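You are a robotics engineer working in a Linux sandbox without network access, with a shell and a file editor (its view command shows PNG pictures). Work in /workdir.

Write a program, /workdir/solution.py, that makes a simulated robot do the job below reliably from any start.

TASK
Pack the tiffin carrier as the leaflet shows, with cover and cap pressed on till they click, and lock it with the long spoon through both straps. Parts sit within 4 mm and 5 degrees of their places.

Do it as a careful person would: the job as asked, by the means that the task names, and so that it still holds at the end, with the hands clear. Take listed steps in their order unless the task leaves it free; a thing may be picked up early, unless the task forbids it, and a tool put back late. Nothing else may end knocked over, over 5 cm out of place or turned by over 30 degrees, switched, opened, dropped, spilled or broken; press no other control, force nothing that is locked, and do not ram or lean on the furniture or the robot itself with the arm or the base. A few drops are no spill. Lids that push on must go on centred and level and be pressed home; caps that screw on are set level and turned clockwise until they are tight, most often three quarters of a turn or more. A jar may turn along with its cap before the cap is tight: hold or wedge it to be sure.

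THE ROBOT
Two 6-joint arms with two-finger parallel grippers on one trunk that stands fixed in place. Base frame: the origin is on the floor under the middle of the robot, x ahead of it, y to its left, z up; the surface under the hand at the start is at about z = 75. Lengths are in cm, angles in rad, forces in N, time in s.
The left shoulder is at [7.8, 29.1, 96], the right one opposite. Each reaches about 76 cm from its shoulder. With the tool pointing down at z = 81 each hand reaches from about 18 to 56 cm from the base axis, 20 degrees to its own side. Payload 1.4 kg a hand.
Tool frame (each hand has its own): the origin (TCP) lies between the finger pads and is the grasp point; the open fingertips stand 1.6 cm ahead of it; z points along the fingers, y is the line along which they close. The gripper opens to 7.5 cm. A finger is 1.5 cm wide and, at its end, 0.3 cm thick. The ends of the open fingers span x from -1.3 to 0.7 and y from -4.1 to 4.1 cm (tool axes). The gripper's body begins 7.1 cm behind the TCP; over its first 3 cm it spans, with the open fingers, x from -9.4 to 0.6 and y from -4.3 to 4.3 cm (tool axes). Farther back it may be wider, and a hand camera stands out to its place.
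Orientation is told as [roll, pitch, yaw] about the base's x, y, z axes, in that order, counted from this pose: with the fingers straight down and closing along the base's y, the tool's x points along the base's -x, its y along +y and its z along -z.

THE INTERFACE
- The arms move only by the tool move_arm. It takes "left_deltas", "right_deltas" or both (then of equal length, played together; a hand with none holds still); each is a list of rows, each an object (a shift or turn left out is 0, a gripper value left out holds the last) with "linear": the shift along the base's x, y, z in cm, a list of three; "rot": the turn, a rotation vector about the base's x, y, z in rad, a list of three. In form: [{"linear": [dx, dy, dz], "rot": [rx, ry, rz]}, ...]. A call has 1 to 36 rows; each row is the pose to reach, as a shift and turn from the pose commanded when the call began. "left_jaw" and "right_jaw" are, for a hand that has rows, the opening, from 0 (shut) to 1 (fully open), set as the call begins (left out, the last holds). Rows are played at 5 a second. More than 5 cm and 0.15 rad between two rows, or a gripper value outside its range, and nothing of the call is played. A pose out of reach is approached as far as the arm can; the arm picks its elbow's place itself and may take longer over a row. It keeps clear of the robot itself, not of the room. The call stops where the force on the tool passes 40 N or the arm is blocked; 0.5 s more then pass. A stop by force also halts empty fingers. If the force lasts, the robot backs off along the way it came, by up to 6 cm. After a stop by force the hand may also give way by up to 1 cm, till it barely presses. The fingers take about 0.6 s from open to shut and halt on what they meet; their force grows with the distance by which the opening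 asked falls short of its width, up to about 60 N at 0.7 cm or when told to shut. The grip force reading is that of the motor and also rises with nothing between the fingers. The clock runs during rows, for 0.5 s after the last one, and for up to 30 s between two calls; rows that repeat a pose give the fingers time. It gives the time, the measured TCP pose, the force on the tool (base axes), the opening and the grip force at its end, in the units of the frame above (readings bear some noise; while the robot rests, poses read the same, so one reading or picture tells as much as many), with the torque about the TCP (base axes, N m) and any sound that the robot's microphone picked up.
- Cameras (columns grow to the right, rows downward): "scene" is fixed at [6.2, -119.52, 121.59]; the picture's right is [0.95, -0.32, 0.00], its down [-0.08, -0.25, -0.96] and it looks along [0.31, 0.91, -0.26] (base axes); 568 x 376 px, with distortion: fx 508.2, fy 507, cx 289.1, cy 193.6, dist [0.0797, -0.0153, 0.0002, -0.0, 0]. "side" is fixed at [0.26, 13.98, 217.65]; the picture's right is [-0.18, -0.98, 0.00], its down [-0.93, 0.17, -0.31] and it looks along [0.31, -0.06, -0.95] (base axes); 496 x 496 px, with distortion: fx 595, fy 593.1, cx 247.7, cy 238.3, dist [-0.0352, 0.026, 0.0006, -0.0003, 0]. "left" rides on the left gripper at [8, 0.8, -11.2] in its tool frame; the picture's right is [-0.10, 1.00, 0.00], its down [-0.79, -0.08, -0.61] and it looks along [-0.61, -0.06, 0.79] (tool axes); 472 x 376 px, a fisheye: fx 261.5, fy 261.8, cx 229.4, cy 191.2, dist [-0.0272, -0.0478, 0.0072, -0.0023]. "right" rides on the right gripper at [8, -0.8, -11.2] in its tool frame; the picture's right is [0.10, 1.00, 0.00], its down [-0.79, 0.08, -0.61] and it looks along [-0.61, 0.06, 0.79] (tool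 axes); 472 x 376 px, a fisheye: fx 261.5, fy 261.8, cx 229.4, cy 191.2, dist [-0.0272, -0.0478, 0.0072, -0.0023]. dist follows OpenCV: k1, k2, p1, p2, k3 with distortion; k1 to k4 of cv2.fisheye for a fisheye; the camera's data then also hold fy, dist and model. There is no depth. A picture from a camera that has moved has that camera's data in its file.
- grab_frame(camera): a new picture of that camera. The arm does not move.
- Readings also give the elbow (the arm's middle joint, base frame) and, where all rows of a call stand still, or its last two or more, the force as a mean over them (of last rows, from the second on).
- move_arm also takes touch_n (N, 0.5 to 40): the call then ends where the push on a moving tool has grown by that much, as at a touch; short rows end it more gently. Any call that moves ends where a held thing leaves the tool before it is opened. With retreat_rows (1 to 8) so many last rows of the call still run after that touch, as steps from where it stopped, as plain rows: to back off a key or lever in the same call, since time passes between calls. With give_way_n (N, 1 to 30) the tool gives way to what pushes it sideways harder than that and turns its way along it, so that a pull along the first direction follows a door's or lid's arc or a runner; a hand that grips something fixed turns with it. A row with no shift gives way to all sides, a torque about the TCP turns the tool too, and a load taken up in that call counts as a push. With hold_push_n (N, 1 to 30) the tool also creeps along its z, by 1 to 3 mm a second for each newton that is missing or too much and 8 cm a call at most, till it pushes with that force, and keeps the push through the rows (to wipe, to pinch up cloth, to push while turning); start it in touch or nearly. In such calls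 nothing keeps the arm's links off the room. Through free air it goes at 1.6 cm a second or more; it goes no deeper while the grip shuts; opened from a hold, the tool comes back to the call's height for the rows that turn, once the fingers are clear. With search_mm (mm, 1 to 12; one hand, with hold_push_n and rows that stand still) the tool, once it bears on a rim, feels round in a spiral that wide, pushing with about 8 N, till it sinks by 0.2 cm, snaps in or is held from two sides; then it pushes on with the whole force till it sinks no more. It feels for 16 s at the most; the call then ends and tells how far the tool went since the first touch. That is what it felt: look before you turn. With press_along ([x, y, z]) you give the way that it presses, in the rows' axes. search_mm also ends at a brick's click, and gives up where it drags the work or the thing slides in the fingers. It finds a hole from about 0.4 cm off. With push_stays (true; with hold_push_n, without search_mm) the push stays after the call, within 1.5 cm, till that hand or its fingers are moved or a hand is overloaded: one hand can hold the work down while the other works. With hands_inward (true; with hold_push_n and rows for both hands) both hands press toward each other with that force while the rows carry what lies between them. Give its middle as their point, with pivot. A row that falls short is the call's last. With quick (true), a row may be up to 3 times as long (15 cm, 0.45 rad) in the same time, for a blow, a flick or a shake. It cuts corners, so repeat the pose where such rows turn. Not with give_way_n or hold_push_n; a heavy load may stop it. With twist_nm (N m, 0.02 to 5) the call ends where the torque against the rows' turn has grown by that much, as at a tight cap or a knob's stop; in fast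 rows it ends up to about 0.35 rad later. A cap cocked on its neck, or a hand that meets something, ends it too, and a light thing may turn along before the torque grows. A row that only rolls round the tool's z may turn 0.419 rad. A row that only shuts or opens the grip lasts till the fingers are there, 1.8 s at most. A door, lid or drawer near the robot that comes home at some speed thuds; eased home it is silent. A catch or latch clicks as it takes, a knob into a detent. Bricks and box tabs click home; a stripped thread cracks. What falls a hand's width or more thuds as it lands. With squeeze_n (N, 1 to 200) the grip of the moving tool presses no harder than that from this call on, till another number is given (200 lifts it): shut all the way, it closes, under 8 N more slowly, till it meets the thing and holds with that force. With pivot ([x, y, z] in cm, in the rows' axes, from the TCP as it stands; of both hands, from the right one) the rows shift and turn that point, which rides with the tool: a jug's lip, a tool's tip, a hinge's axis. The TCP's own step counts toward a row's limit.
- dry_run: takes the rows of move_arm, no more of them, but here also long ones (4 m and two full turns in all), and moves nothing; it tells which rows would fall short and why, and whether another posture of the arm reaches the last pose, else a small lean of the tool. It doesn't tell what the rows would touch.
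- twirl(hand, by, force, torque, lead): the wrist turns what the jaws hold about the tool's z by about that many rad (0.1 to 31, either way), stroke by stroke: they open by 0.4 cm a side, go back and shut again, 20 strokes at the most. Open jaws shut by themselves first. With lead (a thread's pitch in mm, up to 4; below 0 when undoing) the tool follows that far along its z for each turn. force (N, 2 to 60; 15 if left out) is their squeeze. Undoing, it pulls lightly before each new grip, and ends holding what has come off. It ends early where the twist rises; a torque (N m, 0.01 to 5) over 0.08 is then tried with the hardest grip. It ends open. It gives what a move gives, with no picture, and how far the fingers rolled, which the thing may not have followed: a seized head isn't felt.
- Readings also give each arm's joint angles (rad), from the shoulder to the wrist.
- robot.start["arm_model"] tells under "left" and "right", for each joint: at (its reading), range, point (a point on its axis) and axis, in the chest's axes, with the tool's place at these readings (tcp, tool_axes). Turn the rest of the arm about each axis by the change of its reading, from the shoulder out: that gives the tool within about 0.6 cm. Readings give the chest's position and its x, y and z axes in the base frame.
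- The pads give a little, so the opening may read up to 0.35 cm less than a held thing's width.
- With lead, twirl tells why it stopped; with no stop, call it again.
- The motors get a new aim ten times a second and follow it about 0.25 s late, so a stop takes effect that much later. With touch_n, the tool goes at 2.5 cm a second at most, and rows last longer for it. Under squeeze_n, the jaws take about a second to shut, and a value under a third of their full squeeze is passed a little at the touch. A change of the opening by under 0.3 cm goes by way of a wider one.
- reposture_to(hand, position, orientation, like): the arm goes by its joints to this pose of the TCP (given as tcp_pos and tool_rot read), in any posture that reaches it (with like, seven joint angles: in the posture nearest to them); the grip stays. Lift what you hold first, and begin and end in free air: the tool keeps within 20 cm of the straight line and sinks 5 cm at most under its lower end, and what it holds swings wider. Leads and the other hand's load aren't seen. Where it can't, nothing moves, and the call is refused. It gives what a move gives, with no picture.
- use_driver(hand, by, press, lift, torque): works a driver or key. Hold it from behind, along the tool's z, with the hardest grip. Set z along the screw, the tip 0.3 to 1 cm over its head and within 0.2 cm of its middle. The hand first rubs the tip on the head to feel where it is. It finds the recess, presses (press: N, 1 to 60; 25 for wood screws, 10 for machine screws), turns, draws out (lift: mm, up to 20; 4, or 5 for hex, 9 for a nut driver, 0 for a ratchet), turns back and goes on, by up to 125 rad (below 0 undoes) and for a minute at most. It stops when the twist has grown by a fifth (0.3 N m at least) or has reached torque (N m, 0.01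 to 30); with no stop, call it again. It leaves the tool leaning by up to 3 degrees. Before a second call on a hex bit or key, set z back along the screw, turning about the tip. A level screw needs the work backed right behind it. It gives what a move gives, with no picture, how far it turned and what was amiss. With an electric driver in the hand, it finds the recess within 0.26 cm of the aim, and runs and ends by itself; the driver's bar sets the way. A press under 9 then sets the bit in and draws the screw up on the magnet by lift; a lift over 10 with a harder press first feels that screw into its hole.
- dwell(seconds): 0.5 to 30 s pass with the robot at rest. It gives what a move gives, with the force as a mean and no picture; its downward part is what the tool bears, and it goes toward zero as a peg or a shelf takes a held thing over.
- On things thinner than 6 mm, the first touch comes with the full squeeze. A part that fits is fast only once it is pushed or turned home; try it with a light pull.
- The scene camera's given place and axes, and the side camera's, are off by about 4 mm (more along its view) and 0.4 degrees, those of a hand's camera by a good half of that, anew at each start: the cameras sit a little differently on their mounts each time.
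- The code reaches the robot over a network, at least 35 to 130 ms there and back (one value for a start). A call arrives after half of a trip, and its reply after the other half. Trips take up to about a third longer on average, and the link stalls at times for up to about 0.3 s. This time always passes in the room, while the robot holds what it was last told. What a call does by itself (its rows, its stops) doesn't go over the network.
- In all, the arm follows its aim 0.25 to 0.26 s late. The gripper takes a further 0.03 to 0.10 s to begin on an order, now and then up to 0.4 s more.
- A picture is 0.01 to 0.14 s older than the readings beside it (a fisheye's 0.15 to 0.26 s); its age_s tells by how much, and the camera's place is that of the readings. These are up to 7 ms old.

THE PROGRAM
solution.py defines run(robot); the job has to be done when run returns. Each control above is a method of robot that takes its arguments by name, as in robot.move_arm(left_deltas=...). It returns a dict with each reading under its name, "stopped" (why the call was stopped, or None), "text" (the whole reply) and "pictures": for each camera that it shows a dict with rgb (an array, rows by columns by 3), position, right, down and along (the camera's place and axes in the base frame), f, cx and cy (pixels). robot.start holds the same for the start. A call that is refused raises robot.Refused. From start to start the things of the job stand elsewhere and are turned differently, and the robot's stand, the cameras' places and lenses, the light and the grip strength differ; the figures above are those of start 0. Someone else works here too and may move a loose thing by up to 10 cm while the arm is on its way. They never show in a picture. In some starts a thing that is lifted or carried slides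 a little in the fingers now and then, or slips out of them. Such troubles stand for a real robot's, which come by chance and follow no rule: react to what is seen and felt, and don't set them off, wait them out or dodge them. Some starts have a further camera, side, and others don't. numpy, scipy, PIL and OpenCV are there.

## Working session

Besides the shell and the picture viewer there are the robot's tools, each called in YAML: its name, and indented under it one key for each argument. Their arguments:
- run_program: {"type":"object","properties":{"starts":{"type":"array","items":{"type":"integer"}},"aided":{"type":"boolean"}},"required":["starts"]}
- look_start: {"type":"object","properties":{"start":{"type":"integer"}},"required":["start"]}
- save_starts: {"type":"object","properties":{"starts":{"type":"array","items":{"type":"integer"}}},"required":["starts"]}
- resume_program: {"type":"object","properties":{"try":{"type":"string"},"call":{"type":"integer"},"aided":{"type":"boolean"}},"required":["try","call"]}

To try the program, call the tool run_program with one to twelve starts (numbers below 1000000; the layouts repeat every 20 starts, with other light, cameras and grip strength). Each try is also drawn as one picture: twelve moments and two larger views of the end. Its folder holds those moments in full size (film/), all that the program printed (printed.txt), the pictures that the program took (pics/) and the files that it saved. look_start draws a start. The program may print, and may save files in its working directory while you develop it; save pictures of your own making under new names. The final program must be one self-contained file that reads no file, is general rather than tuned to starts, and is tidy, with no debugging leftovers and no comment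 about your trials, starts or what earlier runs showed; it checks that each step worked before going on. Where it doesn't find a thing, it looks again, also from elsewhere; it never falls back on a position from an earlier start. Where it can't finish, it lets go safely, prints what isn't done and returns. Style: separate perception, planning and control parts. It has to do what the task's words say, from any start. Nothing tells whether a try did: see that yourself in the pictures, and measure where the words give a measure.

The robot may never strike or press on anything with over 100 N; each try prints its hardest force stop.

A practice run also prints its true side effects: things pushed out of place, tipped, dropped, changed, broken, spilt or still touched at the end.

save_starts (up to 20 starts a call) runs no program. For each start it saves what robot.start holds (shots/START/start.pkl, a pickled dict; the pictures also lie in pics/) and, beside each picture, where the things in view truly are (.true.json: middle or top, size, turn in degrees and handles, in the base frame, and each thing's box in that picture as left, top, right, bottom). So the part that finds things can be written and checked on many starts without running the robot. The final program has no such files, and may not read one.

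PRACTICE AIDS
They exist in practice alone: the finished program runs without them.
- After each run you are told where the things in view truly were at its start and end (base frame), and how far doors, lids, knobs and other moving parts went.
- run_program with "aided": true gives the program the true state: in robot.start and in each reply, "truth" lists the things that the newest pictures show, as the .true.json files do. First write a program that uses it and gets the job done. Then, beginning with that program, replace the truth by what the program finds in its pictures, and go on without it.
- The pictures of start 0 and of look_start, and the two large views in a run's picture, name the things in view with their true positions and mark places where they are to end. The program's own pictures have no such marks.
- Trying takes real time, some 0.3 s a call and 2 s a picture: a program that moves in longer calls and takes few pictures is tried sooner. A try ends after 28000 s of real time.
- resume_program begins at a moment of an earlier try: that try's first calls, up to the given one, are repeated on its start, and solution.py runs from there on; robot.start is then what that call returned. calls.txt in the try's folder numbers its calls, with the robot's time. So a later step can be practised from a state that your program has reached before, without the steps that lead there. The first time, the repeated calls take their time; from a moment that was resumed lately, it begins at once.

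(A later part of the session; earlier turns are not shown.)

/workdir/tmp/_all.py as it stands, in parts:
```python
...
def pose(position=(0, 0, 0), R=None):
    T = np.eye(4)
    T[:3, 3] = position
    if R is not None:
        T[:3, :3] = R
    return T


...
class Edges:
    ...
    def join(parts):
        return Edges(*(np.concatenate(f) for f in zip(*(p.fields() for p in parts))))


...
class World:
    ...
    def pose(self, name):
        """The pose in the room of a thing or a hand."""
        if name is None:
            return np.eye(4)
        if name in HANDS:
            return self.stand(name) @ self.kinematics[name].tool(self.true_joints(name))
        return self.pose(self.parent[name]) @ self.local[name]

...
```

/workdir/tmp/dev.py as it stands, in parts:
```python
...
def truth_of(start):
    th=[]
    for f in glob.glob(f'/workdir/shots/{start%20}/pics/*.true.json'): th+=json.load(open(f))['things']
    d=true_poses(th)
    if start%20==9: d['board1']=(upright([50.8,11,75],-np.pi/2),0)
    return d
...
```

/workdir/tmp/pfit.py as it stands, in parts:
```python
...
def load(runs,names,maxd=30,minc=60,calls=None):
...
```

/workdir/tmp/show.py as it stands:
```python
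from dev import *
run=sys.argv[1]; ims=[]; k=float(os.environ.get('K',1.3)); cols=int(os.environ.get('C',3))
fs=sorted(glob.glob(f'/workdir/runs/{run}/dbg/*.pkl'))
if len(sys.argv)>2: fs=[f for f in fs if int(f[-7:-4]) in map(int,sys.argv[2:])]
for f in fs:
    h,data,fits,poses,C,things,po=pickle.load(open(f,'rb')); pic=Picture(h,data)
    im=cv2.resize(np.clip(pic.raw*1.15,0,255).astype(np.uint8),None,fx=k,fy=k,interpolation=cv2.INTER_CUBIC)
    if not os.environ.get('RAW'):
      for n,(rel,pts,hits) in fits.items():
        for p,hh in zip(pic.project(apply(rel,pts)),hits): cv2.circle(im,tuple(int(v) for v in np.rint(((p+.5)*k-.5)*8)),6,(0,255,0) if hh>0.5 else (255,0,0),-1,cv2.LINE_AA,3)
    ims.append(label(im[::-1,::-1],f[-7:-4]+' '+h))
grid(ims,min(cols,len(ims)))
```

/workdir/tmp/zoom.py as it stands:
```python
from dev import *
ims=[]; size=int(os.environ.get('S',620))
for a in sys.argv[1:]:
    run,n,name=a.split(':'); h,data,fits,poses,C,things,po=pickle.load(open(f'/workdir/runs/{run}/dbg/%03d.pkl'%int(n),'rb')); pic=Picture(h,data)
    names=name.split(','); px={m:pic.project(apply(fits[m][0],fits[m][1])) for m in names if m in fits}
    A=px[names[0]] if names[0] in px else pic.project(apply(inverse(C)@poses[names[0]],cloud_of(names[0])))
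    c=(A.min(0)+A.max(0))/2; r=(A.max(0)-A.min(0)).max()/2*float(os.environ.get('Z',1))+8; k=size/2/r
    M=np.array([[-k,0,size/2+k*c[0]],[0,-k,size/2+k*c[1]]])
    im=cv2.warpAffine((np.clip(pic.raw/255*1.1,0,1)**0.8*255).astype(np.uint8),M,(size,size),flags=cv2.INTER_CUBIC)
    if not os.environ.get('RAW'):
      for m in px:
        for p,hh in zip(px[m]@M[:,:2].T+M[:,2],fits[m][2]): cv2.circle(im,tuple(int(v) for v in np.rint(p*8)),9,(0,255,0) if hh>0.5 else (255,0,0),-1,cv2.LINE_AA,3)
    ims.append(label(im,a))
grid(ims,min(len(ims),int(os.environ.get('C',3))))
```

```bash
cd /workdir && export OMP_NUM_THREADS=1 OPENBLAS_NUM_THREADS=1 && python tmp/show.py 019_start23 174 176 && cp tmp/a.jpg tmp/b.jpg && S=560 Z=1.6 python tmp/zoom.py 019_start23:174:pot 019_start23:176:pot && cat src/c_models.py
```

```text
class Patch:
    """Points of one colour: log red/green, log green/blue and log light against white, each with its spread."""

    def __init__(self, points, shade, normals=Z):
        self.points, self.normals = points, np.broadcast_to(normals, points.shape)
        self.mean, self.spread = np.array(shade, np.float32)

    def likeness(self, tones):
        return 1 / (1 + np.square((tones - self.mean) / self.spread).sum(-1) ** 2)


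class Shape:
    """Outlines to fit, solids that hide, patches to recognise it by, and a flat sketch to search with."""

    def __init__(self, outlines, solids, patches=(), sketch=()):
        self.outlines, self.solids, self.patches, self.sketch = outlines, solids, patches, sketch

    def hides(self, points, eye, margin=-0.02):
        hidden = np.zeros(len(points), bool)
        for solid in self.solids:
            hidden |= solid.hides(points, eye, margin)
        return hidden

    def edges(self, eye):
        edges = Edges.join([outline(eye) for outline in self.outlines])
        return edges[~self.hides(edges.points, eye)]


# Each part's origin is the middle of its underside, with x through its ears or straps.
TINS, BOARDS = ('dal', 'rice', 'bread'), ('board1', 'board2')
BODY, EARS, REST = range(3)
TABLE, BOARD, BOARD_HALF = 75.0, 0.8, np.array([16, 11.5])
TIN_RADIUS, TIN_HEIGHT, TIN_EARS = 4.77, 4.0, (2.83, 3.41)
LID_RADIUS, LID_EARS, LID_BAR = 4.8, (0.3, 0.7), 3.55
PLATE_RADIUS, PLATE, STRAP_FACES, STRAP_HALF, STRAP_TOP, SLOT = 5.0, 0.3, (5.49, 5.76), 0.86, 15.22, (13.42, 14.04)
COVER_RADIUS, COVER_HEIGHT, KNOB_RADIUS, KNOB_TOP = 4.45, 0.41, 0.88, 1.4
CAP_RADIUS, CAP_HEIGHT, POT_RADIUS, POT_HEIGHT, RING_TOP = 2.1, 1.0, 1.8, 2.6, 0.95
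SPOON_REST, SPOON_TIP, BOWL, BOWL_RADII = 2.12, -8.95, np.array([6.8, 0, -0.15]), np.array([2.15, 1.5, 0.35])

SHADES = {'dal': [(0.22, 0.85, -0.15), (0.14, 0.45, 0.6)], 'cream': [(0.01, 0.05, 0.03), (0.1, 0.11, 0.5)],
          'orange': [(0.52, 0.6, 0.05), (0.18, 0.32, 0.6)], 'knob': [(-0.38, 0.25, -0.45), (0.28, 0.22, 0.6)],
          'pickle': [(0.52, 0.22, -0.5), (0.36, 0.28, 0.7)], 'steel': [(0.01, 0.02, -0.15), (0.14, 0.16, 0.9)],
          'blue': [(-0.26, -0.36, -0.2), (0.18, 0.18, 0.7)], 'wood': [(0.17, 0.28, -0.1), (0.1, 0.12, 0.6)],
          'green': [(-0.17, 0.3, -0.85), (0.2, 0.28, 0.65)], 'yellow': [(0.12, 0.52, -0.33), (0.16, 0.36, 0.6)],
          'red': [(0.5, 0.22, -0.62), (0.33, 0.3, 0.65)]}


def dots(inner, outer, z):
    return np.vstack([ring(radius, z, 7 + 2 * i) for i, radius in enumerate(np.linspace(inner, outer, 3))])


def round_sketch(radius, z, count=24):
    return ring(radius, z, count), ring(1, 0, count)


def ears(low, high):
    outlines, solids = [], []
    for s in (1, -1):
        def box(x0, x1, y0, y1):
            return corners((s * x0, s * x1), (y0, y1), (low, high))
        style = dict(weight=0.7, group=EARS)
        outlines += [facets(Block(box(4.5, 6.17, -1.3, 1.3)).edges(), 0.22, keep=lambda p: np.abs(p[:, 0]) > 4.9, **style),
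                     facets(hole_edges(box(5.35, 5.88, -1, 1), Z), 0.22, crease=1.0, hole=True, **style)]
        solids += [Block(box(*span)) for span in ((4.6, 5.35, -1.3, 1.3), (5.88, 6.17, -1.3, 1.3),
                                                  (4.7, 6.17, 1, 1.3), (4.7, 6.17, -1.3, -1))]
    return outlines, solids


def tin_shape(colour, shade, filling):
    outlines, solids = ears(*TIN_EARS)
    outlines += [hoop(4.66, TIN_HEIGHT - 0.13, 0.14, 64, colour=DARK),
                 circle(TIN_RADIUS, 0.22, 56, 'near', colour=colour, weight=0.6, group=REST),
                 flanks(TIN_RADIUS, 0.5, 2.6, 5, colour=colour, weight=0.6, group=REST)]
    solids += [Wall(TIN_RADIUS - 0.12, 0.2, TIN_HEIGHT - 0.28), Disc(TIN_RADIUS - 0.15, 0.2)]
    wall = Patch(np.vstack([ring(TIN_RADIUS, z, 28) for z in (0.9, 1.9)]), SHADES[shade], np.tile(ring(1, 0, 28), (2, 1)))
    return Shape(outlines, solids, filling + [wall], round_sketch(4.66, TIN_HEIGHT - 0.13))


def lid_shape():
    outlines, solids = ears(*LID_EARS)
    rim = circle(LID_RADIUS, 0.45, 80, colour=BLUE)(Z)
    rim = rim[np.abs(rim.points[:, 1]) > 1.5]
    outlines += [lambda eye: rim, wire(spaced((0, -1.3, LID_BAR), (0, 1.3, LID_BAR), 0.3), Y, 0.32, group=EARS)]
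    outlines += [wire(spaced((0, y, 1.5), (0, y, 2.4), 0.3), Z, 0.32, weight=0.4, group=REST) for y in (2.1, -2.1)]
    solids += [Disc(LID_RADIUS - 0.05, 0.45), Disc(3.2, 0.85),
               Block(corners((-0.24, 0.24), (-2.2, 2.2), (LID_BAR - 0.24, LID_BAR + 0.24)))]
    return Shape(outlines, solids, [Patch(dots(2.6, 4.1, 0.9), SHADES['blue'])], round_sketch(LID_RADIUS, 0.45))


def frame_shape():
    top = circle(PLATE_RADIUS, PLATE, 72)(Z)
    top = top[np.abs(top.points[:, 1]) > 1.0]
    outlines = [lambda eye: top, circle(PLATE_RADIUS, 0, 72, 'near', weight=0.5)]
    solids = [Disc(PLATE_RADIUS - 0.05, PLATE)]
    for s in (1, -1):
        xs, ys = s * np.array(STRAP_FACES), (-STRAP_HALF, STRAP_HALF)
        tip = corners(xs, (-0.39, 0.39), (STRAP_TOP,))
        whole = Block(np.vstack([corners(xs, ys, (0, 14.45)), tip]))
        outlines += [facets(whole.edges(), 0.55, keep=lambda p: (p[:, 2] > 0.4) & (p[:, 2] < 13), group=REST),
                     facets(whole.edges(), 0.22, keep=lambda p: p[:, 2] >= 13, group=EARS),
                     facets(hole_edges(corners(xs, (-0.52, 0.52), SLOT), X), 0.22, crease=0.7, hole=True, group=EARS)]
        solids += [Block(corners(xs, ys, (0, SLOT[0]))), Block(np.vstack([corners(xs, ys, (SLOT[1], 14.45)), tip]))]
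        solids += [Block(corners(xs, (t * 0.52, t * STRAP_HALF), (13, 14.3))) for t in (1, -1)]
    return Shape(outlines, solids, [Patch(dots(1, 4, PLATE), SHADES['steel'])], round_sketch(PLATE_RADIUS, PLATE))


def can(radius, low, high, count, **style):
    return [circle(radius, high, count, 'far', **style), circle(radius, low, count, 'near', **style),
            flanks(radius, low + 0.25, high - 0.25, 3, **style)]


def cover_shape():
    outlines = can(KNOB_RADIUS, COVER_HEIGHT, KNOB_TOP, 24, colour=GREEN) + [circle(COVER_RADIUS, COVER_HEIGHT, 64, group=REST)]
    solids = [Disc(COVER_RADIUS - 0.05, COVER_HEIGHT - 0.02), Wall(KNOB_RADIUS - 0.05, 0, KNOB_TOP), Disc(KNOB_RADIUS - 0.05, KNOB_TOP - 0.02)]
    patches = [Patch(dots(0.1, 0.5, KNOB_TOP), SHADES['knob']), Patch(dots(2.2, 3.7, COVER_HEIGHT), SHADES['cream'])]
    return Shape(outlines, solids, patches, round_sketch(COVER_RADIUS, COVER_HEIGHT))


def cap_shape():
    outlines = can(CAP_RADIUS, 0, CAP_HEIGHT, 48, colour=ORANGE)
    outlines.append(circle(CAP_RADIUS, CAP_HEIGHT, 48, 'near', weight=0.4, group=REST))
    solids = [Wall(CAP_RADIUS - 0.05, 0, CAP_HEIGHT), Disc(CAP_RADIUS - 0.05, CAP_HEIGHT - 0.02)]
    return Shape(outlines, solids, [Patch(dots(0.4, 1.6, CAP_HEIGHT), SHADES['orange'])], round_sketch(CAP_RADIUS, 0.6))


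def pot_shape():
    outlines = can(POT_RADIUS, 0, POT_HEIGHT, 36, weight=0.5, group=REST) + [circle(1.62, POT_HEIGHT, 44, colour=RED)]
    solids = [Wall(POT_RADIUS - 0.05, 0, POT_HEIGHT - 0.1), Disc(1.6, 2.0)]
    return Shape(outlines, solids, [Patch(dots(0.3, 1.1, POT_HEIGHT), SHADES['pickle'])], round_sketch(1.62, POT_HEIGHT))


def spoon_shape():
    zs = (-0.125, 0.125)
    stem = Block(np.vstack([corners((-8.1, 4.8), (-0.4, 0.4), zs), corners((SPOON_TIP,), (-0.15, 0.15), zs)]))
    outlines = [facets(stem.edges(), 0.45, keep=lambda p: (p[:, 0] < 4.4) & (p[:, 0] > -8.1)),
                facets(stem.edges(), 0.2, keep=lambda p: p[:, 0] <= -8.1, group=EARS),
                ellipsoid(BOWL, BOWL_RADII, 36, group=REST)]
    bowl = Block(np.vstack([ring(0.93, 0, 12), Z * 0.9, -Z * 0.9]) * BOWL_RADII + BOWL)
    patch = Patch(np.vstack([spaced((-8, 0, 0.15), (4, 0, 0.15), 1.0), ring(0.7, 0.35, 10) + BOWL]), SHADES['steel'])
    sides = np.vstack([spaced((-8.4, y, 0), (4.4, y, 0), 1.4) for y in (0.4, -0.4)])
    sketch = (np.vstack([sides, ring(1, 0, 14) * BOWL_RADII + BOWL]),
              np.vstack([np.tile(Y, (len(sides), 1)), unit(ring(1, 0, 14) / BOWL_RADII)]))
    return Shape(outlines, [stem, bowl], [patch], sketch)


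def board_shape():
    (a, b), top = BOARD_HALF, BOARD
    slab = Block(corners((-a, a), (-b, b), (0, top)))
    patch = Patch(corners(np.linspace(1 - a, a - 1, 6), np.linspace(1 - b, b - 1, 5), (top,)), SHADES['wood'])
    long = np.vstack([spaced((-a, y, top), (a, y, top), 3.5) for y in (b, -b)])
    short = np.vstack([spaced((x, -b, top), (x, b, top), 3.5) for x in (a, -a)])
    sketch = np.vstack([long, short]), np.vstack([np.tile(Y, (len(long), 1)), np.tile(X, (len(short), 1))])
    return Shape([facets(slab.edges(), 1.0, crease=0, colour=WOOD)], [slab], [patch], sketch)


SHAPES = {'frame': frame_shape(), 'lid': lid_shape(), 'cover': cover_shape(), 'cap': cap_shape(), 'pot': pot_shape(),
          'dal': tin_shape(GREEN, 'green', [Patch(dots(1, 3, 2.1), SHADES['dal'])]),
          'rice': tin_shape(YELLOW, 'yellow', [Patch(dots(1, 3.3, 2.1), SHADES['cream'])]),
          'bread': tin_shape(RED, 'red', [Patch(dots(0.4, 1.4, 0.4), SHADES['steel'])]),
          'spoon': spoon_shape(), 'board1': board_shape(), 'board2': board_shape()}
RADII = {'frame': PLATE_RADIUS, 'lid': LID_RADIUS, 'cover': COVER_RADIUS, 'cap': CAP_RADIUS, 'pot': POT_RADIUS,
         'spoon': BOWL_RADII[1], **{tin: TIN_RADIUS for tin in TINS}}
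ROUND, EARED = ('cover', 'cap', 'pot'), TINS + ('lid',)


def hand_solids(opening):
    """The gripper in its own axes: both fingers first, then the rail, the motor, the camera's rod and the camera."""
    return gripper_at(round(opening * 10) / 10)


@functools.lru_cache(None)
def gripper_at(opening):
    solids = []
    for s in (1, -1):
        def level(x, thickness, z):
            return corners((x, 0.7), (s * opening / 2, s * (opening / 2 + thickness)), (z,))
        solids += [Block(np.vstack([level(-0.5, 0.3, 1.6), level(-2.9, 0.9, -1.0)])),
                   Block(np.vstack([level(-2.9, 0.9, -1.0), level(-5.2, 1.8, -3.3), level(-9.4, 2.7, -5.4), level(-9.4, 2.7, -6.4)]))]
    return solids + [Block(corners((-9.5, 0.7), (-4.3, 4.3), (-8.9, -5.6))), Block(corners((-9, -1.6), (-2.9, 2.9), (-11, -8.9))),
                     Block(corners((-7.3, -1.5), (-2.9, 2.9), (-26, -11))), Block(corners((-1.6, 6.5), (-1.2, 1.2), (-12.2, -10.8))),
                     Block(corners((6.2, 9.8), (-2.2, 2.2), (-12.9, -9.5)))]
```

View /workdir/runs/019_start23/film.png

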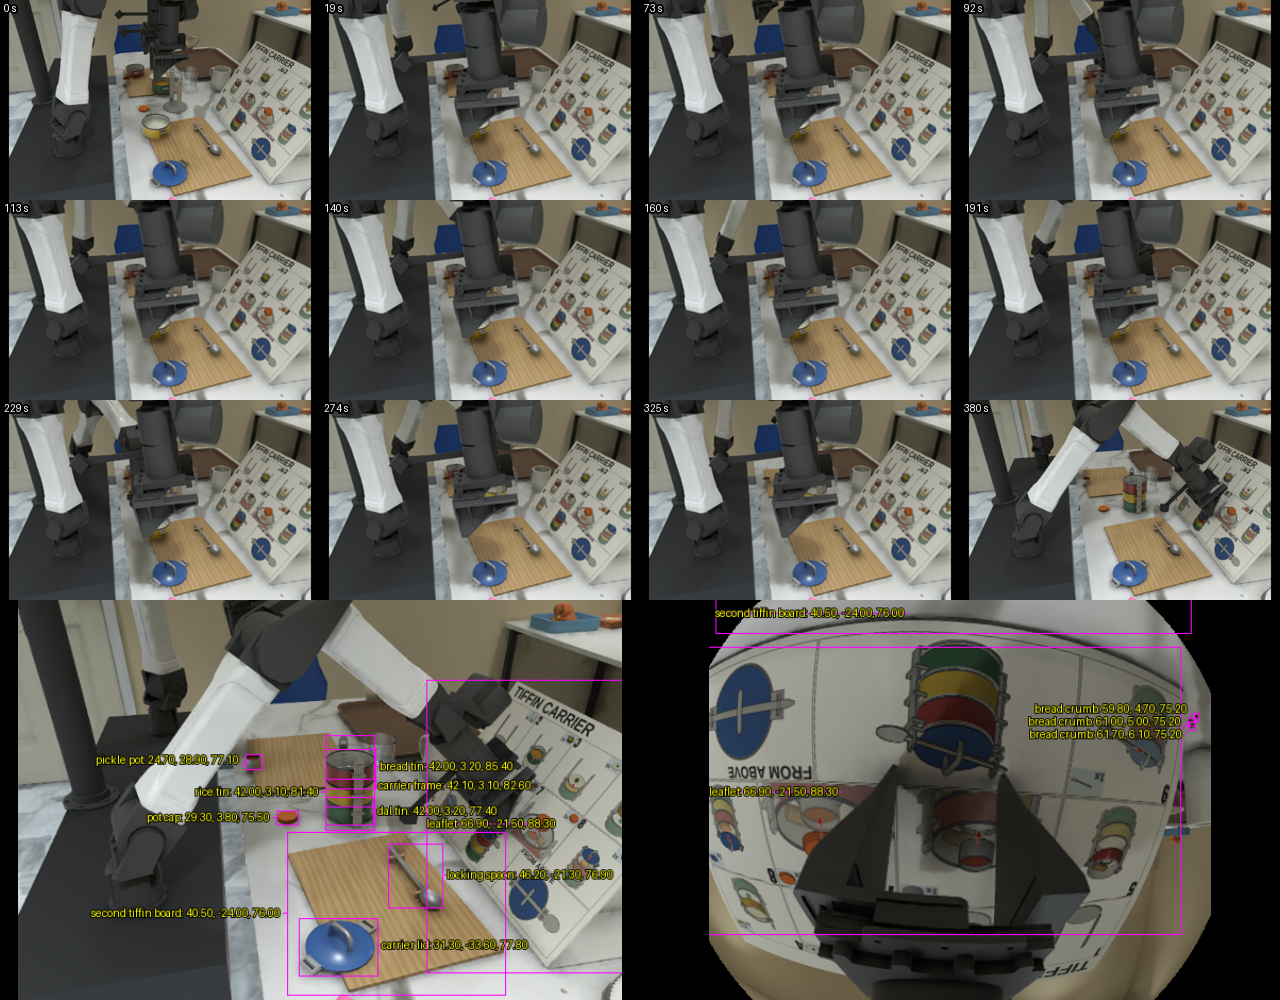

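View /workdir/tmp/b.jpg

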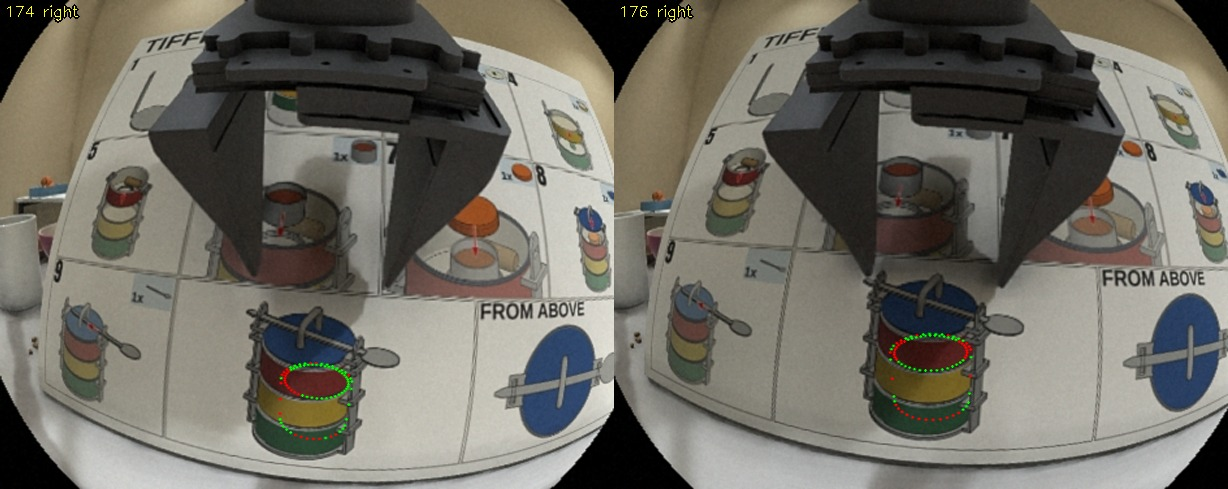

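View /workdir/tmp/a.jpg

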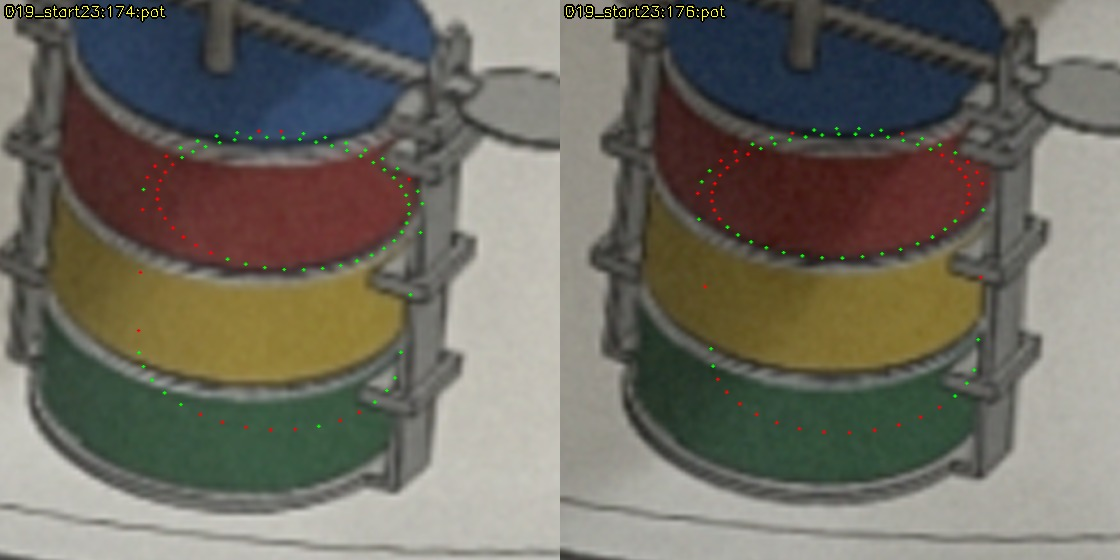

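```bash
cd /workdir && export OMP_NUM_THREADS=1 OPENBLAS_NUM_THREADS=1 && grep -n "pot\|find" runs/019_start23/calls.log | cut -c1-200 | head -30; cat tmp/s3.py; python - <<'E'
import sys; sys.path.insert(0,'/workdir/tmp')
from harness import *
for n in (21,31,59,171):
    job,_=pickle.load(open('/workdir/runs/019_start23/ck/%03d.pkl'%n,'rb'))
    print(n,job.world.pose('pot')[:3,3])
for s in range(20):
    t=truth_of(s); print(s,' '.join('%s(%.0f,%.0f)'%(k[:3]+k[-1],*v[0][:2,3]) for k,v in sorted(t.items())))
E
```

```text
12:== find spoon True [ 46.47 -21.41  77.13]
24:31 look l  dal 0.91/210/6 board1 0.91/20/0 board2 0.92/24/1 cap 0.96/77/3 rice 0.84/187/1 pot 0.04/40/0 frame 0.87/41/1
55:52 look l  dal 0.84/123/0 frame 0.86/153/0 lid 0.87/20/2 cap 0.96/74/3 rice 0.92/173/1 pot 0.24/60/3
58:== find pot False 
59:54 look l  dal 0.85/135/2 frame 0.86/139/3 cap 0.96/74/3 rice 0.90/163/0 pot 0.24/75/2
219:== pick pot right 12.0 final
222:174 look r  pot 0.67/85/5
224:176 look r  pot** 0.58/85/10
225:!! TROUBLE the pot is not where it was
from dev import *
from multiprocessing import Pool
ORDER=['board1','board2','lid','cap','dal','rice','bread','cover','pot','frame','spoon']
def one(st):
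    W,views=survey_data(st); tr=truth_of(st); F=Finder(W); s='%d'%st; t=time.time()
    for n in ORDER:
        ok=F.find(n,views); s+=' %s %.1f'%(n[:3],F.evidence)
        if not ok: s+=' MISSING'
    if 'board2' in W.local and W.local['board1'][1,3]<W.local['board2'][1,3]: tr['board1'],tr['board2']=tr['board2'],tr['board1']
    s+=' %.0fs'%(time.time()-t)
    for n in W.local:
        T=W.pose(n); d=(T-tr[n][0])[:3,3]; dy=0 if n in ROUND else wrap(yaw_of(T)-yaw_of(tr[n][0]),2*np.pi if n=='spoon' else np.pi); dt=np.degrees(tilt_of(T))-tr[n][1]
        if np.linalg.norm(d)>0.8 or abs(dy)>0.06 or abs(dt)>3: s+='\n    BAD %s %s yaw %.2f tilt %.0f/%.0f'%(n,d,dy,np.degrees(tilt_of(T)),tr[n][1])
    print(s,flush=True); return W
if __name__=='__main__':
  sts=[int(a) for a in sys.argv[1:]] or range(20,40)
  with Pool(2) as p: R=p.map(one,sts,1)
  if len(sts)==20: pickle.dump(dict(zip(sts,R)),open('worlds.pkl','wb'))
21 [ 60.21 -18.48  76.46]
31 [ 60.26 -18.5   76.44]
59 [ 60.32 -18.51  76.42]
171 [ 60.25 -18.53  76.41]
0 boa1(39,30) boa2(42,-24) bred(32,37) capp(42,34) covr(33,3) dall(33,22) frae(48,4) lidd(34,-34) pott(46,45) rice(32,-16) spon(48,-22)
1 boa1(46,21) boa2(47,-33) bred(38,31) capp(50,38) covr(52,12) dall(40,13) frae(44,-6) lidd(39,-42) pott(51,28) rice(36,-23) spon(53,-31)
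2 boa1(45,32) boa2(49,-24) bred(40,48) capp(46,35) covr(40,5) dall(42,23) frae(54,4) lidd(46,-34) pott(58,52) rice(40,-11) spon(55,-21)
3 boa1(36,31) boa2(40,-24) bred(30,39) capp(29,4) covr(41,33) dall(40,19) frae(42,3) lidd(31,-34) pott(25,29) rice(31,-13) spon(46,-21)
4 boa1(41,21) boa2(43,-34) bred(40,44) capp(38,8) covr(47,12) dall(33,25) frae(42,-7) lidd(35,-44) pott(53,36) rice(34,-24) spon(49,-33)
5 boa1(44,26) boa2(50,-28) bred(36,36) capp(58,46) covr(51,17) dall(39,18) frae(57,0) lidd(42,-38) pott(49,43) rice(40,-1) spon(56,-25)
6 boa1(36,26) boa2(39,-30) bred(41,44) capp(24,30) covr(32,0) dall(38,14) frae(46,-4) lidd(29,-38) pott(25,45) rice(30,-18) spon(45,-28)
7 boa1(41,11) boa2(44,-43) bred(32,28) capp(46,14) covr(33,-16) dall(33,2) frae(50,-14) lidd(35,-52) pott(51,34) rice(41,-29) spon(50,-41)
8 boa1(45,13) boa2(47,-44) bred(40,27) capp(42,16) covr(52,5) dall(40,5) frae(55,-16) lidd(41,-47) pott(49,14) rice(37,-24) spon(53,-42)
9 boa1(51,11) boa2(56,-42) bred(48,22) capp(38,14) covr(57,2) dall(45,3) frae(52,-13) lidd(52,-53) pott(58,31) rice(48,-28) spon(62,-40)
10 boa1(51,12) boa2(52,-45) bred(43,23) capp(55,20) covr(57,3) dall(43,0) frae(45,-17) lidd(41,-52) pott(63,30) rice(43,-35) spon(58,-43)
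11 boa1(35,30) boa2(39,-24) bred(26,43) capp(44,48) covr(42,16) dall(26,8) frae(49,1) lidd(33,-31) pott(31,24) rice(28,-14) spon(45,-22)
12 boa1(45,26) boa2(52,-28) bred(36,36) capp(58,39) covr(41,18) dall(42,-1) frae(58,1) lidd(42,-36) pott(49,38) rice(44,-18) spon(58,-25)
13 boa1(41,21) boa2(44,-34) bred(32,37) capp(47,24) covr(47,12) dall(33,14) frae(35,-4) lidd(34,-42) pott(44,38) rice(34,-22) spon(50,-32)
14 boa1(40,14) boa2(44,-43) bred(31,32) capp(36,-10) covr(46,6) dall(30,8) frae(51,-16) lidd(34,-51) pott(42,28) rice(34,-23) spon(50,-41)
15 boa1(44,16) boa2(49,-38) bred(36,24) capp(49,19) covr(51,8) dall(36,7) frae(54,-10) lidd(38,-50) pott(53,32) rice(34,-13) spon(55,-35)
16 boa1(49,20) boa2(52,-34) bred(43,28) capp(55,41) covr(56,12) dall(39,10) frae(43,-7) lidd(46,-45) pott(44,40) rice(43,-28) spon(58,-32)
17 boa1(46,31) boa2(50,-23) bred(39,46) capp(35,4) covr(52,17) dall(36,24) frae(52,3) lidd(41,-30) pott(50,30) rice(44,-13) spon(56,-21)
18 boa1(40,18) boa2(42,-39) bred(33,30) capp(48,27) covr(33,-12) dall(34,13) frae(50,-12) lidd(36,-47) pott(42,-3) rice(38,-27) spon(49,-38)
19 boa1(36,31) boa2(40,-23) bred(27,44) capp(42,47) covr(42,22) dall(28,26) frae(48,7) lidd(34,-34) pott(30,12) rice(28,-13) spon(46,-21)
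```

```bash
cd /workdir && cat src/d_fit.py; cat src/e_kinematics.py | head -90
```

```text
# ======================================================================================
# Perception 2: pictures, and fitting a shape's edges to a picture.
# ======================================================================================

def colour_levels(rgb):
    """How much each pixel is of each named colour; axis -1 follows ANY, DARK, ORANGE and so on."""
    log = np.log(np.maximum(rgb, 0) + 12.0)
    r, g, b = log[..., 0], log[..., 1], log[..., 2]
    return np.stack([0 * r, -(r + g) / 2, r - 0.6 * g - 0.4 * b, g - r, b - r, r - g, 1.6 * g - 0.6 * r - b, r - b], -1)


class Picture:
    def __init__(self, camera, data):
        self.camera = camera
        self.raw = np.asarray(data['rgb'], np.float32)
        self.rgb = cv2.GaussianBlur(self.raw, (0, 0), 0.55)
        self.smooth = cv2.GaussianBlur(self.raw, (0, 0), 1.0)
        self.focal = np.array([data['f'], data.get('fy', data['f'])], float)
        self.centre = np.array([data['cx'], data['cy']], float)
        self.dist = np.concatenate([np.asarray(data.get('dist', []), float), np.zeros(5)])
        self.fisheye = data.get('model') == 'fisheye'
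        u, _, v = np.linalg.svd(np.array([data['right'], data['down'], data['along']], float).T)
        self.given = pose(data['position'], u @ v)
        grain = np.linalg.norm(self.rgb[:, 2:] - self.rgb[:, :-2], axis=-1)[self.rgb[:, 1:-1].min(-1) > 40]
        self.noise = max(0.4, 0.3 * float(np.percentile(grain, 35))) if grain.size else 1.0
        logs = np.log(self.rgb[:230:3, ::3].reshape(-1, 3) + 12)
        pale = (np.ptp(logs, axis=1) < 0.3) & (logs.mean(1) > np.log(102)) & (logs.max(1) < np.log(262))
        self.white = np.median(logs[pale], 0) if pale.sum() > 200 else np.full(3, np.log(165), np.float32)

    def project(self, points):
        x, y, z = points[..., 0], points[..., 1], points[..., 2]
        k = self.dist
        if self.fisheye:
            r = np.hypot(x, y) + 1e-9
            angle = np.minimum(np.arctan2(r, z), 1.25)
            t = angle * angle
            scale = angle * (1 + t * (k[0] + t * (k[1] + t * (k[2] + t * k[3])))) / r
            a, b = x * scale, y * scale
        else:
            z = np.maximum(z, 1e-3)
            a, b = np.clip(x / z, -1.2, 1.2), np.clip(y / z, -1.2, 1.2)
            t = a * a + b * b
            scale = 1 + t * (k[0] + t * (k[1] + t * k[4]))
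            a, b = (a * scale + 2 * k[2] * a * b + k[3] * (t + 2 * a * a),
                    b * scale + k[2] * (t + 2 * b * b) + 2 * k[3] * a * b)
        return np.stack([a, b], -1) * self.focal + self.centre

    def holds(self, pixels, margin=4):
        height, width = self.rgb.shape[:2]
        inside = (pixels > margin).all(-1) & (pixels[..., 0] < width - 1 - margin) & (pixels[..., 1] < height - 1 - margin)
        if self.fisheye:
            inside &= np.linalg.norm((pixels - self.centre) / self.focal, axis=-1) < 0.915 - margin / self.focal[0]
        return inside

    def sample(self, pixels, image=None):
        image = self.rgb if image is None else image
        flat = np.ascontiguousarray(pixels.reshape(pixels.shape[0], -1, 2), np.float32)
        values = cv2.remap(image, flat, None, cv2.INTER_CUBIC, borderMode=cv2.BORDER_REPLICATE)
        return values.reshape(pixels.shape[:-1] + image.shape[2:])

    def tones(self, rgb):
        log = np.log(np.maximum(rgb, 0) + 12) - self.white
        return np.stack([log[..., 0] - log[..., 1], log[..., 1] - log[..., 2], log.max(-1)], -1)

    def likeness(self, shape, relative, hidden):
        """How well the colours agree with the shape's, in its least agreeing patch that is in sight."""
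        eye, likeness = inverse(relative)[:3, 3], 1.0
        for patch in shape.patches:
            at = apply(relative, patch.points)
            pixels = self.project(at)
            seen = (unit(eye - patch.points) * patch.normals).sum(1) > 0.45
            seen &= self.holds(pixels) & ~shape.hides(patch.points, eye) & ~hidden(at)
            if seen.sum() >= 6:
                likeness = min(likeness, float(patch.likeness(self.tones(self.sample(pixels[seen][None]))).mean()))
        return likeness


class Scan:
    """The edges that a picture shows across each edge point of a shape, within some pixels (coarser ones close by)."""
    STEP, KEPT, CLUTTER, FINEST = 0.5, 5, 0.12, 17.0

    def __init__(self, picture, edges, relative, reach):
        at = apply(relative, edges.points)
        pixels = picture.project(at)
        slope = np.stack([(picture.project(at + 0.01 * axis) - pixels) / 0.01 for axis in relative[:3, :3].T], -1)
        tangent = np.einsum('nij,nj->ni', slope, edges.along)
        scale = np.linalg.norm(slope, axis=(1, 2)) / np.sqrt(2)
        usable = picture.holds(pixels) & (np.linalg.norm(tangent, axis=1) > 0.22 * scale)
        self.edges, self.pixels, slope = edges[usable], pixels[usable], slope[usable]
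        self.count = len(self.edges)
        if self.count < 6:
            self.count = 0
            return
        tangent = unit(tangent[usable])
        normal = tangent[:, ::-1] * (1, -1)
        pull = np.einsum('nij,ni->nj', slope, normal)
        side = np.where((pull * self.edges.outward).sum(1) < 0, -1.0, 1.0)[:, None]
        coarse = np.maximum(scale[usable] / self.FINEST, 1)[:, None]
        self.normal, pull = normal * side * coarse, pull * side / coarse
        self.jacobian = np.hstack([pull, np.cross(self.edges.points, pull)])
        self.weight = self.edges.weight * min(1.0, float(np.median(scale[usable])) / 9.0)
        self._find(picture, tangent, reach)

    def _find(self, picture, tangent, reach):
        offsets = np.arange(-reach - 2.5, reach + 2.6, self.STEP)
        lines = self.pixels[:, None] + offsets[None, :, None] * self.normal[:, None]
        profile = sum(picture.sample(lines + t * tangent[:, None]) for t in (-1.3, 0, 1.3)) / 3
        size = np.linalg.norm(profile[:, 5:-3] - profile[:, 3:-5], axis=-1)
        levels = np.take_along_axis(colour_levels(profile), self.edges.colour[:, None, None], -1)[..., 0]
        drop = levels[:, 1:-7] - levels[:, 7:-1]
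        fitting = np.where(self.edges.colour[:, None] == ANY, 1.0, np.clip(drop / 0.12, 0, 1))
        left, middle, right = size[:, :-2], size[:, 1:-1], size[:, 2:]
        ratio = (middle / (2.2 * picture.noise)) ** 3
        contrast = middle / (profile[:, 5:-5].mean(-1) + 25)
        strength = ratio / (1 + ratio) * contrast / (contrast + 0.05) * fitting[:, 1:-1]
        strength = np.where((middle >= left) & (middle > right), strength, 0)
        place = offsets[5:-5] + self.STEP * 0.5 * (left - right) / np.minimum(left - 2 * middle + right, -1e-6)
        best = np.argsort(-strength, axis=1)[:, :max(self.KEPT, int(reach * 0.6))]
        self.strength = np.take_along_axis(strength, best, 1)
        self.place = np.where(self.strength > 0, np.take_along_axis(place, best, 1), 99.0)

    def match(self, shifts, width):
        """For shifts (..., points): the support that each found edge gives each point."""
        return self.strength * np.exp(-0.5 * ((shifts[..., None] - self.place) / width) ** 2)

    def score(self, support):
        return (np.log1p(support.sum(-1) / self.CLUTTER) * self.weight).sum(-1)

    def climb(self, twists, mean, stiffness, widths):
        """Moves each trial twist uphill; returns the twists, their scores and their information."""
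        for width in widths:
            support = self.match(twists @ self.jacobian.T, width)
            total = support.sum(-1)
            target = (support * self.place).sum(-1) / (total + 1e-12)
            trust = TRUST * self.weight * total / (total + self.CLUTTER) / width ** 2
            information = (self.jacobian.T * trust[:, None]) @ self.jacobian
            force = (trust * target) @ self.jacobian + stiffness @ mean
            twists = np.linalg.solve(information + stiffness, force[..., None])[..., 0]
        off = twists - mean
        scores = TRUST * self.score(self.match(twists @ self.jacobian.T, widths[-1])) - 0.5 * ((off @ stiffness) * off).sum(1)
        return twists, scores, information

    def promising(self, mean, spread, reach, rng, count):
        """The best of many twists drawn from the prior."""
        draws = rng.standard_normal((2500, 6)) * rng.uniform(0.4, 1.3, (2500, 1))
        twists = mean + draws @ np.linalg.cholesky(spread + 1e-12 * np.eye(6)).T
        grid = np.arange(-reach - 4, reach + 4.1, self.STEP)
        table = np.log1p(self.match(grid[:, None] + np.zeros(self.count), 1.0 + reach / 16).sum(-1) / self.CLUTTER) * self.weight
        index = np.clip(np.rint((twists @ self.jacobian.T - grid[0]) / self.STEP), 0, len(grid) - 1).astype(int)
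        scores = TRUST * table[index, np.arange(self.count)].sum(1) - 0.25 * (draws ** 2).sum(1)
        return np.vstack([mean, twists[np.argsort(-scores)[:count]]])


TRUST = 0.5


class Fit:
    """A shape's pose in a camera's axes, what the picture tells of it, and how well its edges agree."""

    def __init__(self, relative, information, scan, twist, score):
        self.relative, self.information, self.scan, self.score = relative, information, scan, score
        self.hits = np.minimum(scan.match(scan.jacobian @ twist, 0.75).max(-1) / 0.55, 1)
        self.count = scan.count

    def share(self, group=None):
        chosen = np.ones(self.count, bool) if group is None else self.scan.edges.group == group
        weight = self.scan.edges.weight[chosen]
        return float((self.hits[chosen] * weight).sum() / (weight.sum() + 2.0))


def fit_shape(picture, shape, expected, spread, hidden=None):
    """Finds the shape near its expected pose; spread is the covariance of a twist of that pose."""
    def scan_at(relative, reach):
        edges = shape.edges(inverse(relative)[:3, 3])
        if hidden is not None:
            edges = edges[~hidden(apply(relative, edges.points))]
        return Scan(picture, edges, relative, reach)

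    stiffness = np.linalg.inv(spread + 1e-10 * np.eye(6))
    scan = scan_at(expected, 3)
    if not scan.count:
        return None
    sway = np.sqrt(((scan.jacobian @ spread) * scan.jacobian).sum(1))
    reach = int(np.clip(2.8 * np.percentile(sway, 85) + 2, 3, 26))
    rng = np.random.default_rng(0)
    relative = expected
    for reach, count in ([(reach, 24), (6, 8)] if reach > 8 else [(reach, 12)]) + [(3, 0)]:
        scan = scan_at(relative, reach)
        if not scan.count:
            return None
        mean = twist_between(relative, expected)
        if count == 0:
            trials, widths = np.zeros((1, 6)), (0.8, 0.6, 0.5, 0.5, 0.5)
        elif relative is expected:
            trials, widths = scan.promising(mean, spread, reach, rng, count), (2.2, 1.8, 1.4, 1.1, 0.9, 0.7, 0.7)[reach < 6:]
        else:
            near = np.linalg.inv(stiffness + scan.jacobian.T @ scan.jacobian / (scan.count * 1.5))
            trials, widths = scan.promising(np.zeros(6), near, reach, rng, count), (1.4, 1.1, 0.9, 0.7, 0.7)
        twists, scores, information = scan.climb(trials, mean, stiffness, widths)
        best = int(np.argmax(scores))
        relative = twisted(relative, twists[best])
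    return Fit(relative, information[best], scan, twists[best], float(scores[best]))


# ======================================================================================
# The arm's joints: heading, three pitches, the wrist's swing and its roll.
# ======================================================================================

def about(axis, angles):
    """Turns about the x, y or z axis (0, 1, 2) for an array of angles."""
    i, j = (axis + 1) % 3, (axis + 2) % 3
    R = np.zeros(np.shape(angles) + (3, 3))
    R[..., axis, axis] = 1
    R[..., i, i] = R[..., j, j] = np.cos(angles)
    R[..., j, i] = np.sin(angles)
    R[..., i, j] = -R[..., j, i]
    return R


class Kinematics:
    AXES = (2, 1, 1, 1, 0, 2)
    LINK_MASSES = (0.0, 1.5, 1.0, 0.45, 0.4, 0.7)

    def __init__(self, start, hand):
        model, chest = start['arm_model'][hand], np.array(start['chest position'], float)
        used = [i for i, axis in enumerate(model['axis']) if np.linalg.norm(axis) > 0.5]
        points, axes = np.array(model['point'])[used] + chest, unit(np.array(model['axis'])[used])
        tool = pose(np.array(model['tcp']) + chest, Rotation.from_matrix(np.array(model['tool_axes']).T).as_matrix())
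        wrist = points[5] + axes[5] * ((points[4] - points[5]) @ axes[5])
        self.base = np.array([points[0, 0], points[0, 1], points[1, 2]])
        self.links = [np.linalg.norm(points[1] - self.base) * X]
        self.links += [np.linalg.norm(b - a) * Z for a, b in ((points[1], points[2]), (points[2], points[3]), (points[3], wrist))]
        self.links += [0 * Z, -apply(inverse(tool), wrist) * (1, 0, 1)]
        joints = self.solve(tool)
        sense = np.sign((self.chain(joints)[2] * axes).sum(1))
        spare = np.array(model['range'])[used] - np.array(model['at'])[used, None]
        self.limits = np.sort(joints[:, None] + sense[:, None] * spare, axis=1)

    def chain(self, joints):
        """The tool's pose, and the place and axis of each joint."""
        joints = np.asarray(joints, float)
        R, at = np.eye(3), self.base + np.zeros(joints.shape[:-1] + (3,))
        points, axes = [], []
        for i, axis in enumerate(self.AXES):
            R = R @ about(axis, joints[..., i])
            points.append(at)
            axes.append(R[..., axis])
            at = at + R @ self.links[i]
        tool = np.zeros(joints.shape[:-1] + (4, 4))
        tool[..., :3, :3], tool[..., :3, 3], tool[..., 3, 3] = R, at, 1
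        return tool, np.stack(points, -2), np.stack(axes, -2)

    def tool(self, joints):
        return self.chain(joints)[0]

    def solve(self, tool):
        """The joints for tool poses; out of reach the elbow's angle is below zero."""
        R = tool[..., :3, :3]
        wrist = tool[..., :3, 3] - R @ self.links[5] - self.base
        heading = np.arctan2(wrist[..., 1], wrist[..., 0])
        M = about(2, -heading) @ R
        pitch = np.arctan2(M[..., 0, 2], M[..., 2, 2]) % (2 * np.pi)
        upper, fore, short = (self.links[i][2] for i in (1, 2, 3))
        out = np.hypot(wrist[..., 0], wrist[..., 1]) - self.links[0][0] - short * np.sin(pitch)
        up = wrist[..., 2] - short * np.cos(pitch)
        cos = (out ** 2 + up ** 2 - upper ** 2 - fore ** 2) / (2 * upper * fore)
        elbow = np.where(cos > 1, 1 - cos, np.arccos(np.clip(cos, -1, 1)))
        shoulder = np.arctan2(out, up) - np.arctan2(fore * np.sin(elbow), upper + fore * np.cos(elbow))
        return np.stack([heading, shoulder, elbow, pitch - shoulder - elbow,
                         -np.arcsin(np.clip(M[..., 1, 2], -1, 1)), np.arctan2(M[..., 1, 0], M[..., 1, 1])], -1)

    def room(self, joints):
        """How far the nearest joint is from its limit; a nearly straight elbow counts as one."""
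        spare = np.minimum(joints - self.limits[:, 0], self.limits[:, 1] - joints).min(-1)
        return np.minimum(spare, 0.6 * (joints[..., 2] - 0.25))

    def jacobian(self, joints):
        """The tool's twist for each joint."""
        tool, points, axes = self.chain(joints)
        R = tool[:3, :3]
        return np.vstack([(np.cross(axes, tool[:3, 3] - points) @ R).T, (axes @ R).T])

    def weight_torques(self, joints, load):
        """Roughly what the links and a load (kg) at the tool put on each joint, in N m."""
        tool, points, axes = self.chain(joints)
        centres = np.vstack([(points[:5] + points[1:]) / 2, apply(tool, (-4.2, 0, -9.5)), tool[:3, 3]])
        masses = np.append(self.LINK_MASSES, load)
        return np.array([-0.0981 * axes[j] @ np.cross(masses[j:] @ (centres[j:] - points[j]), Z) for j in range(6)])
```

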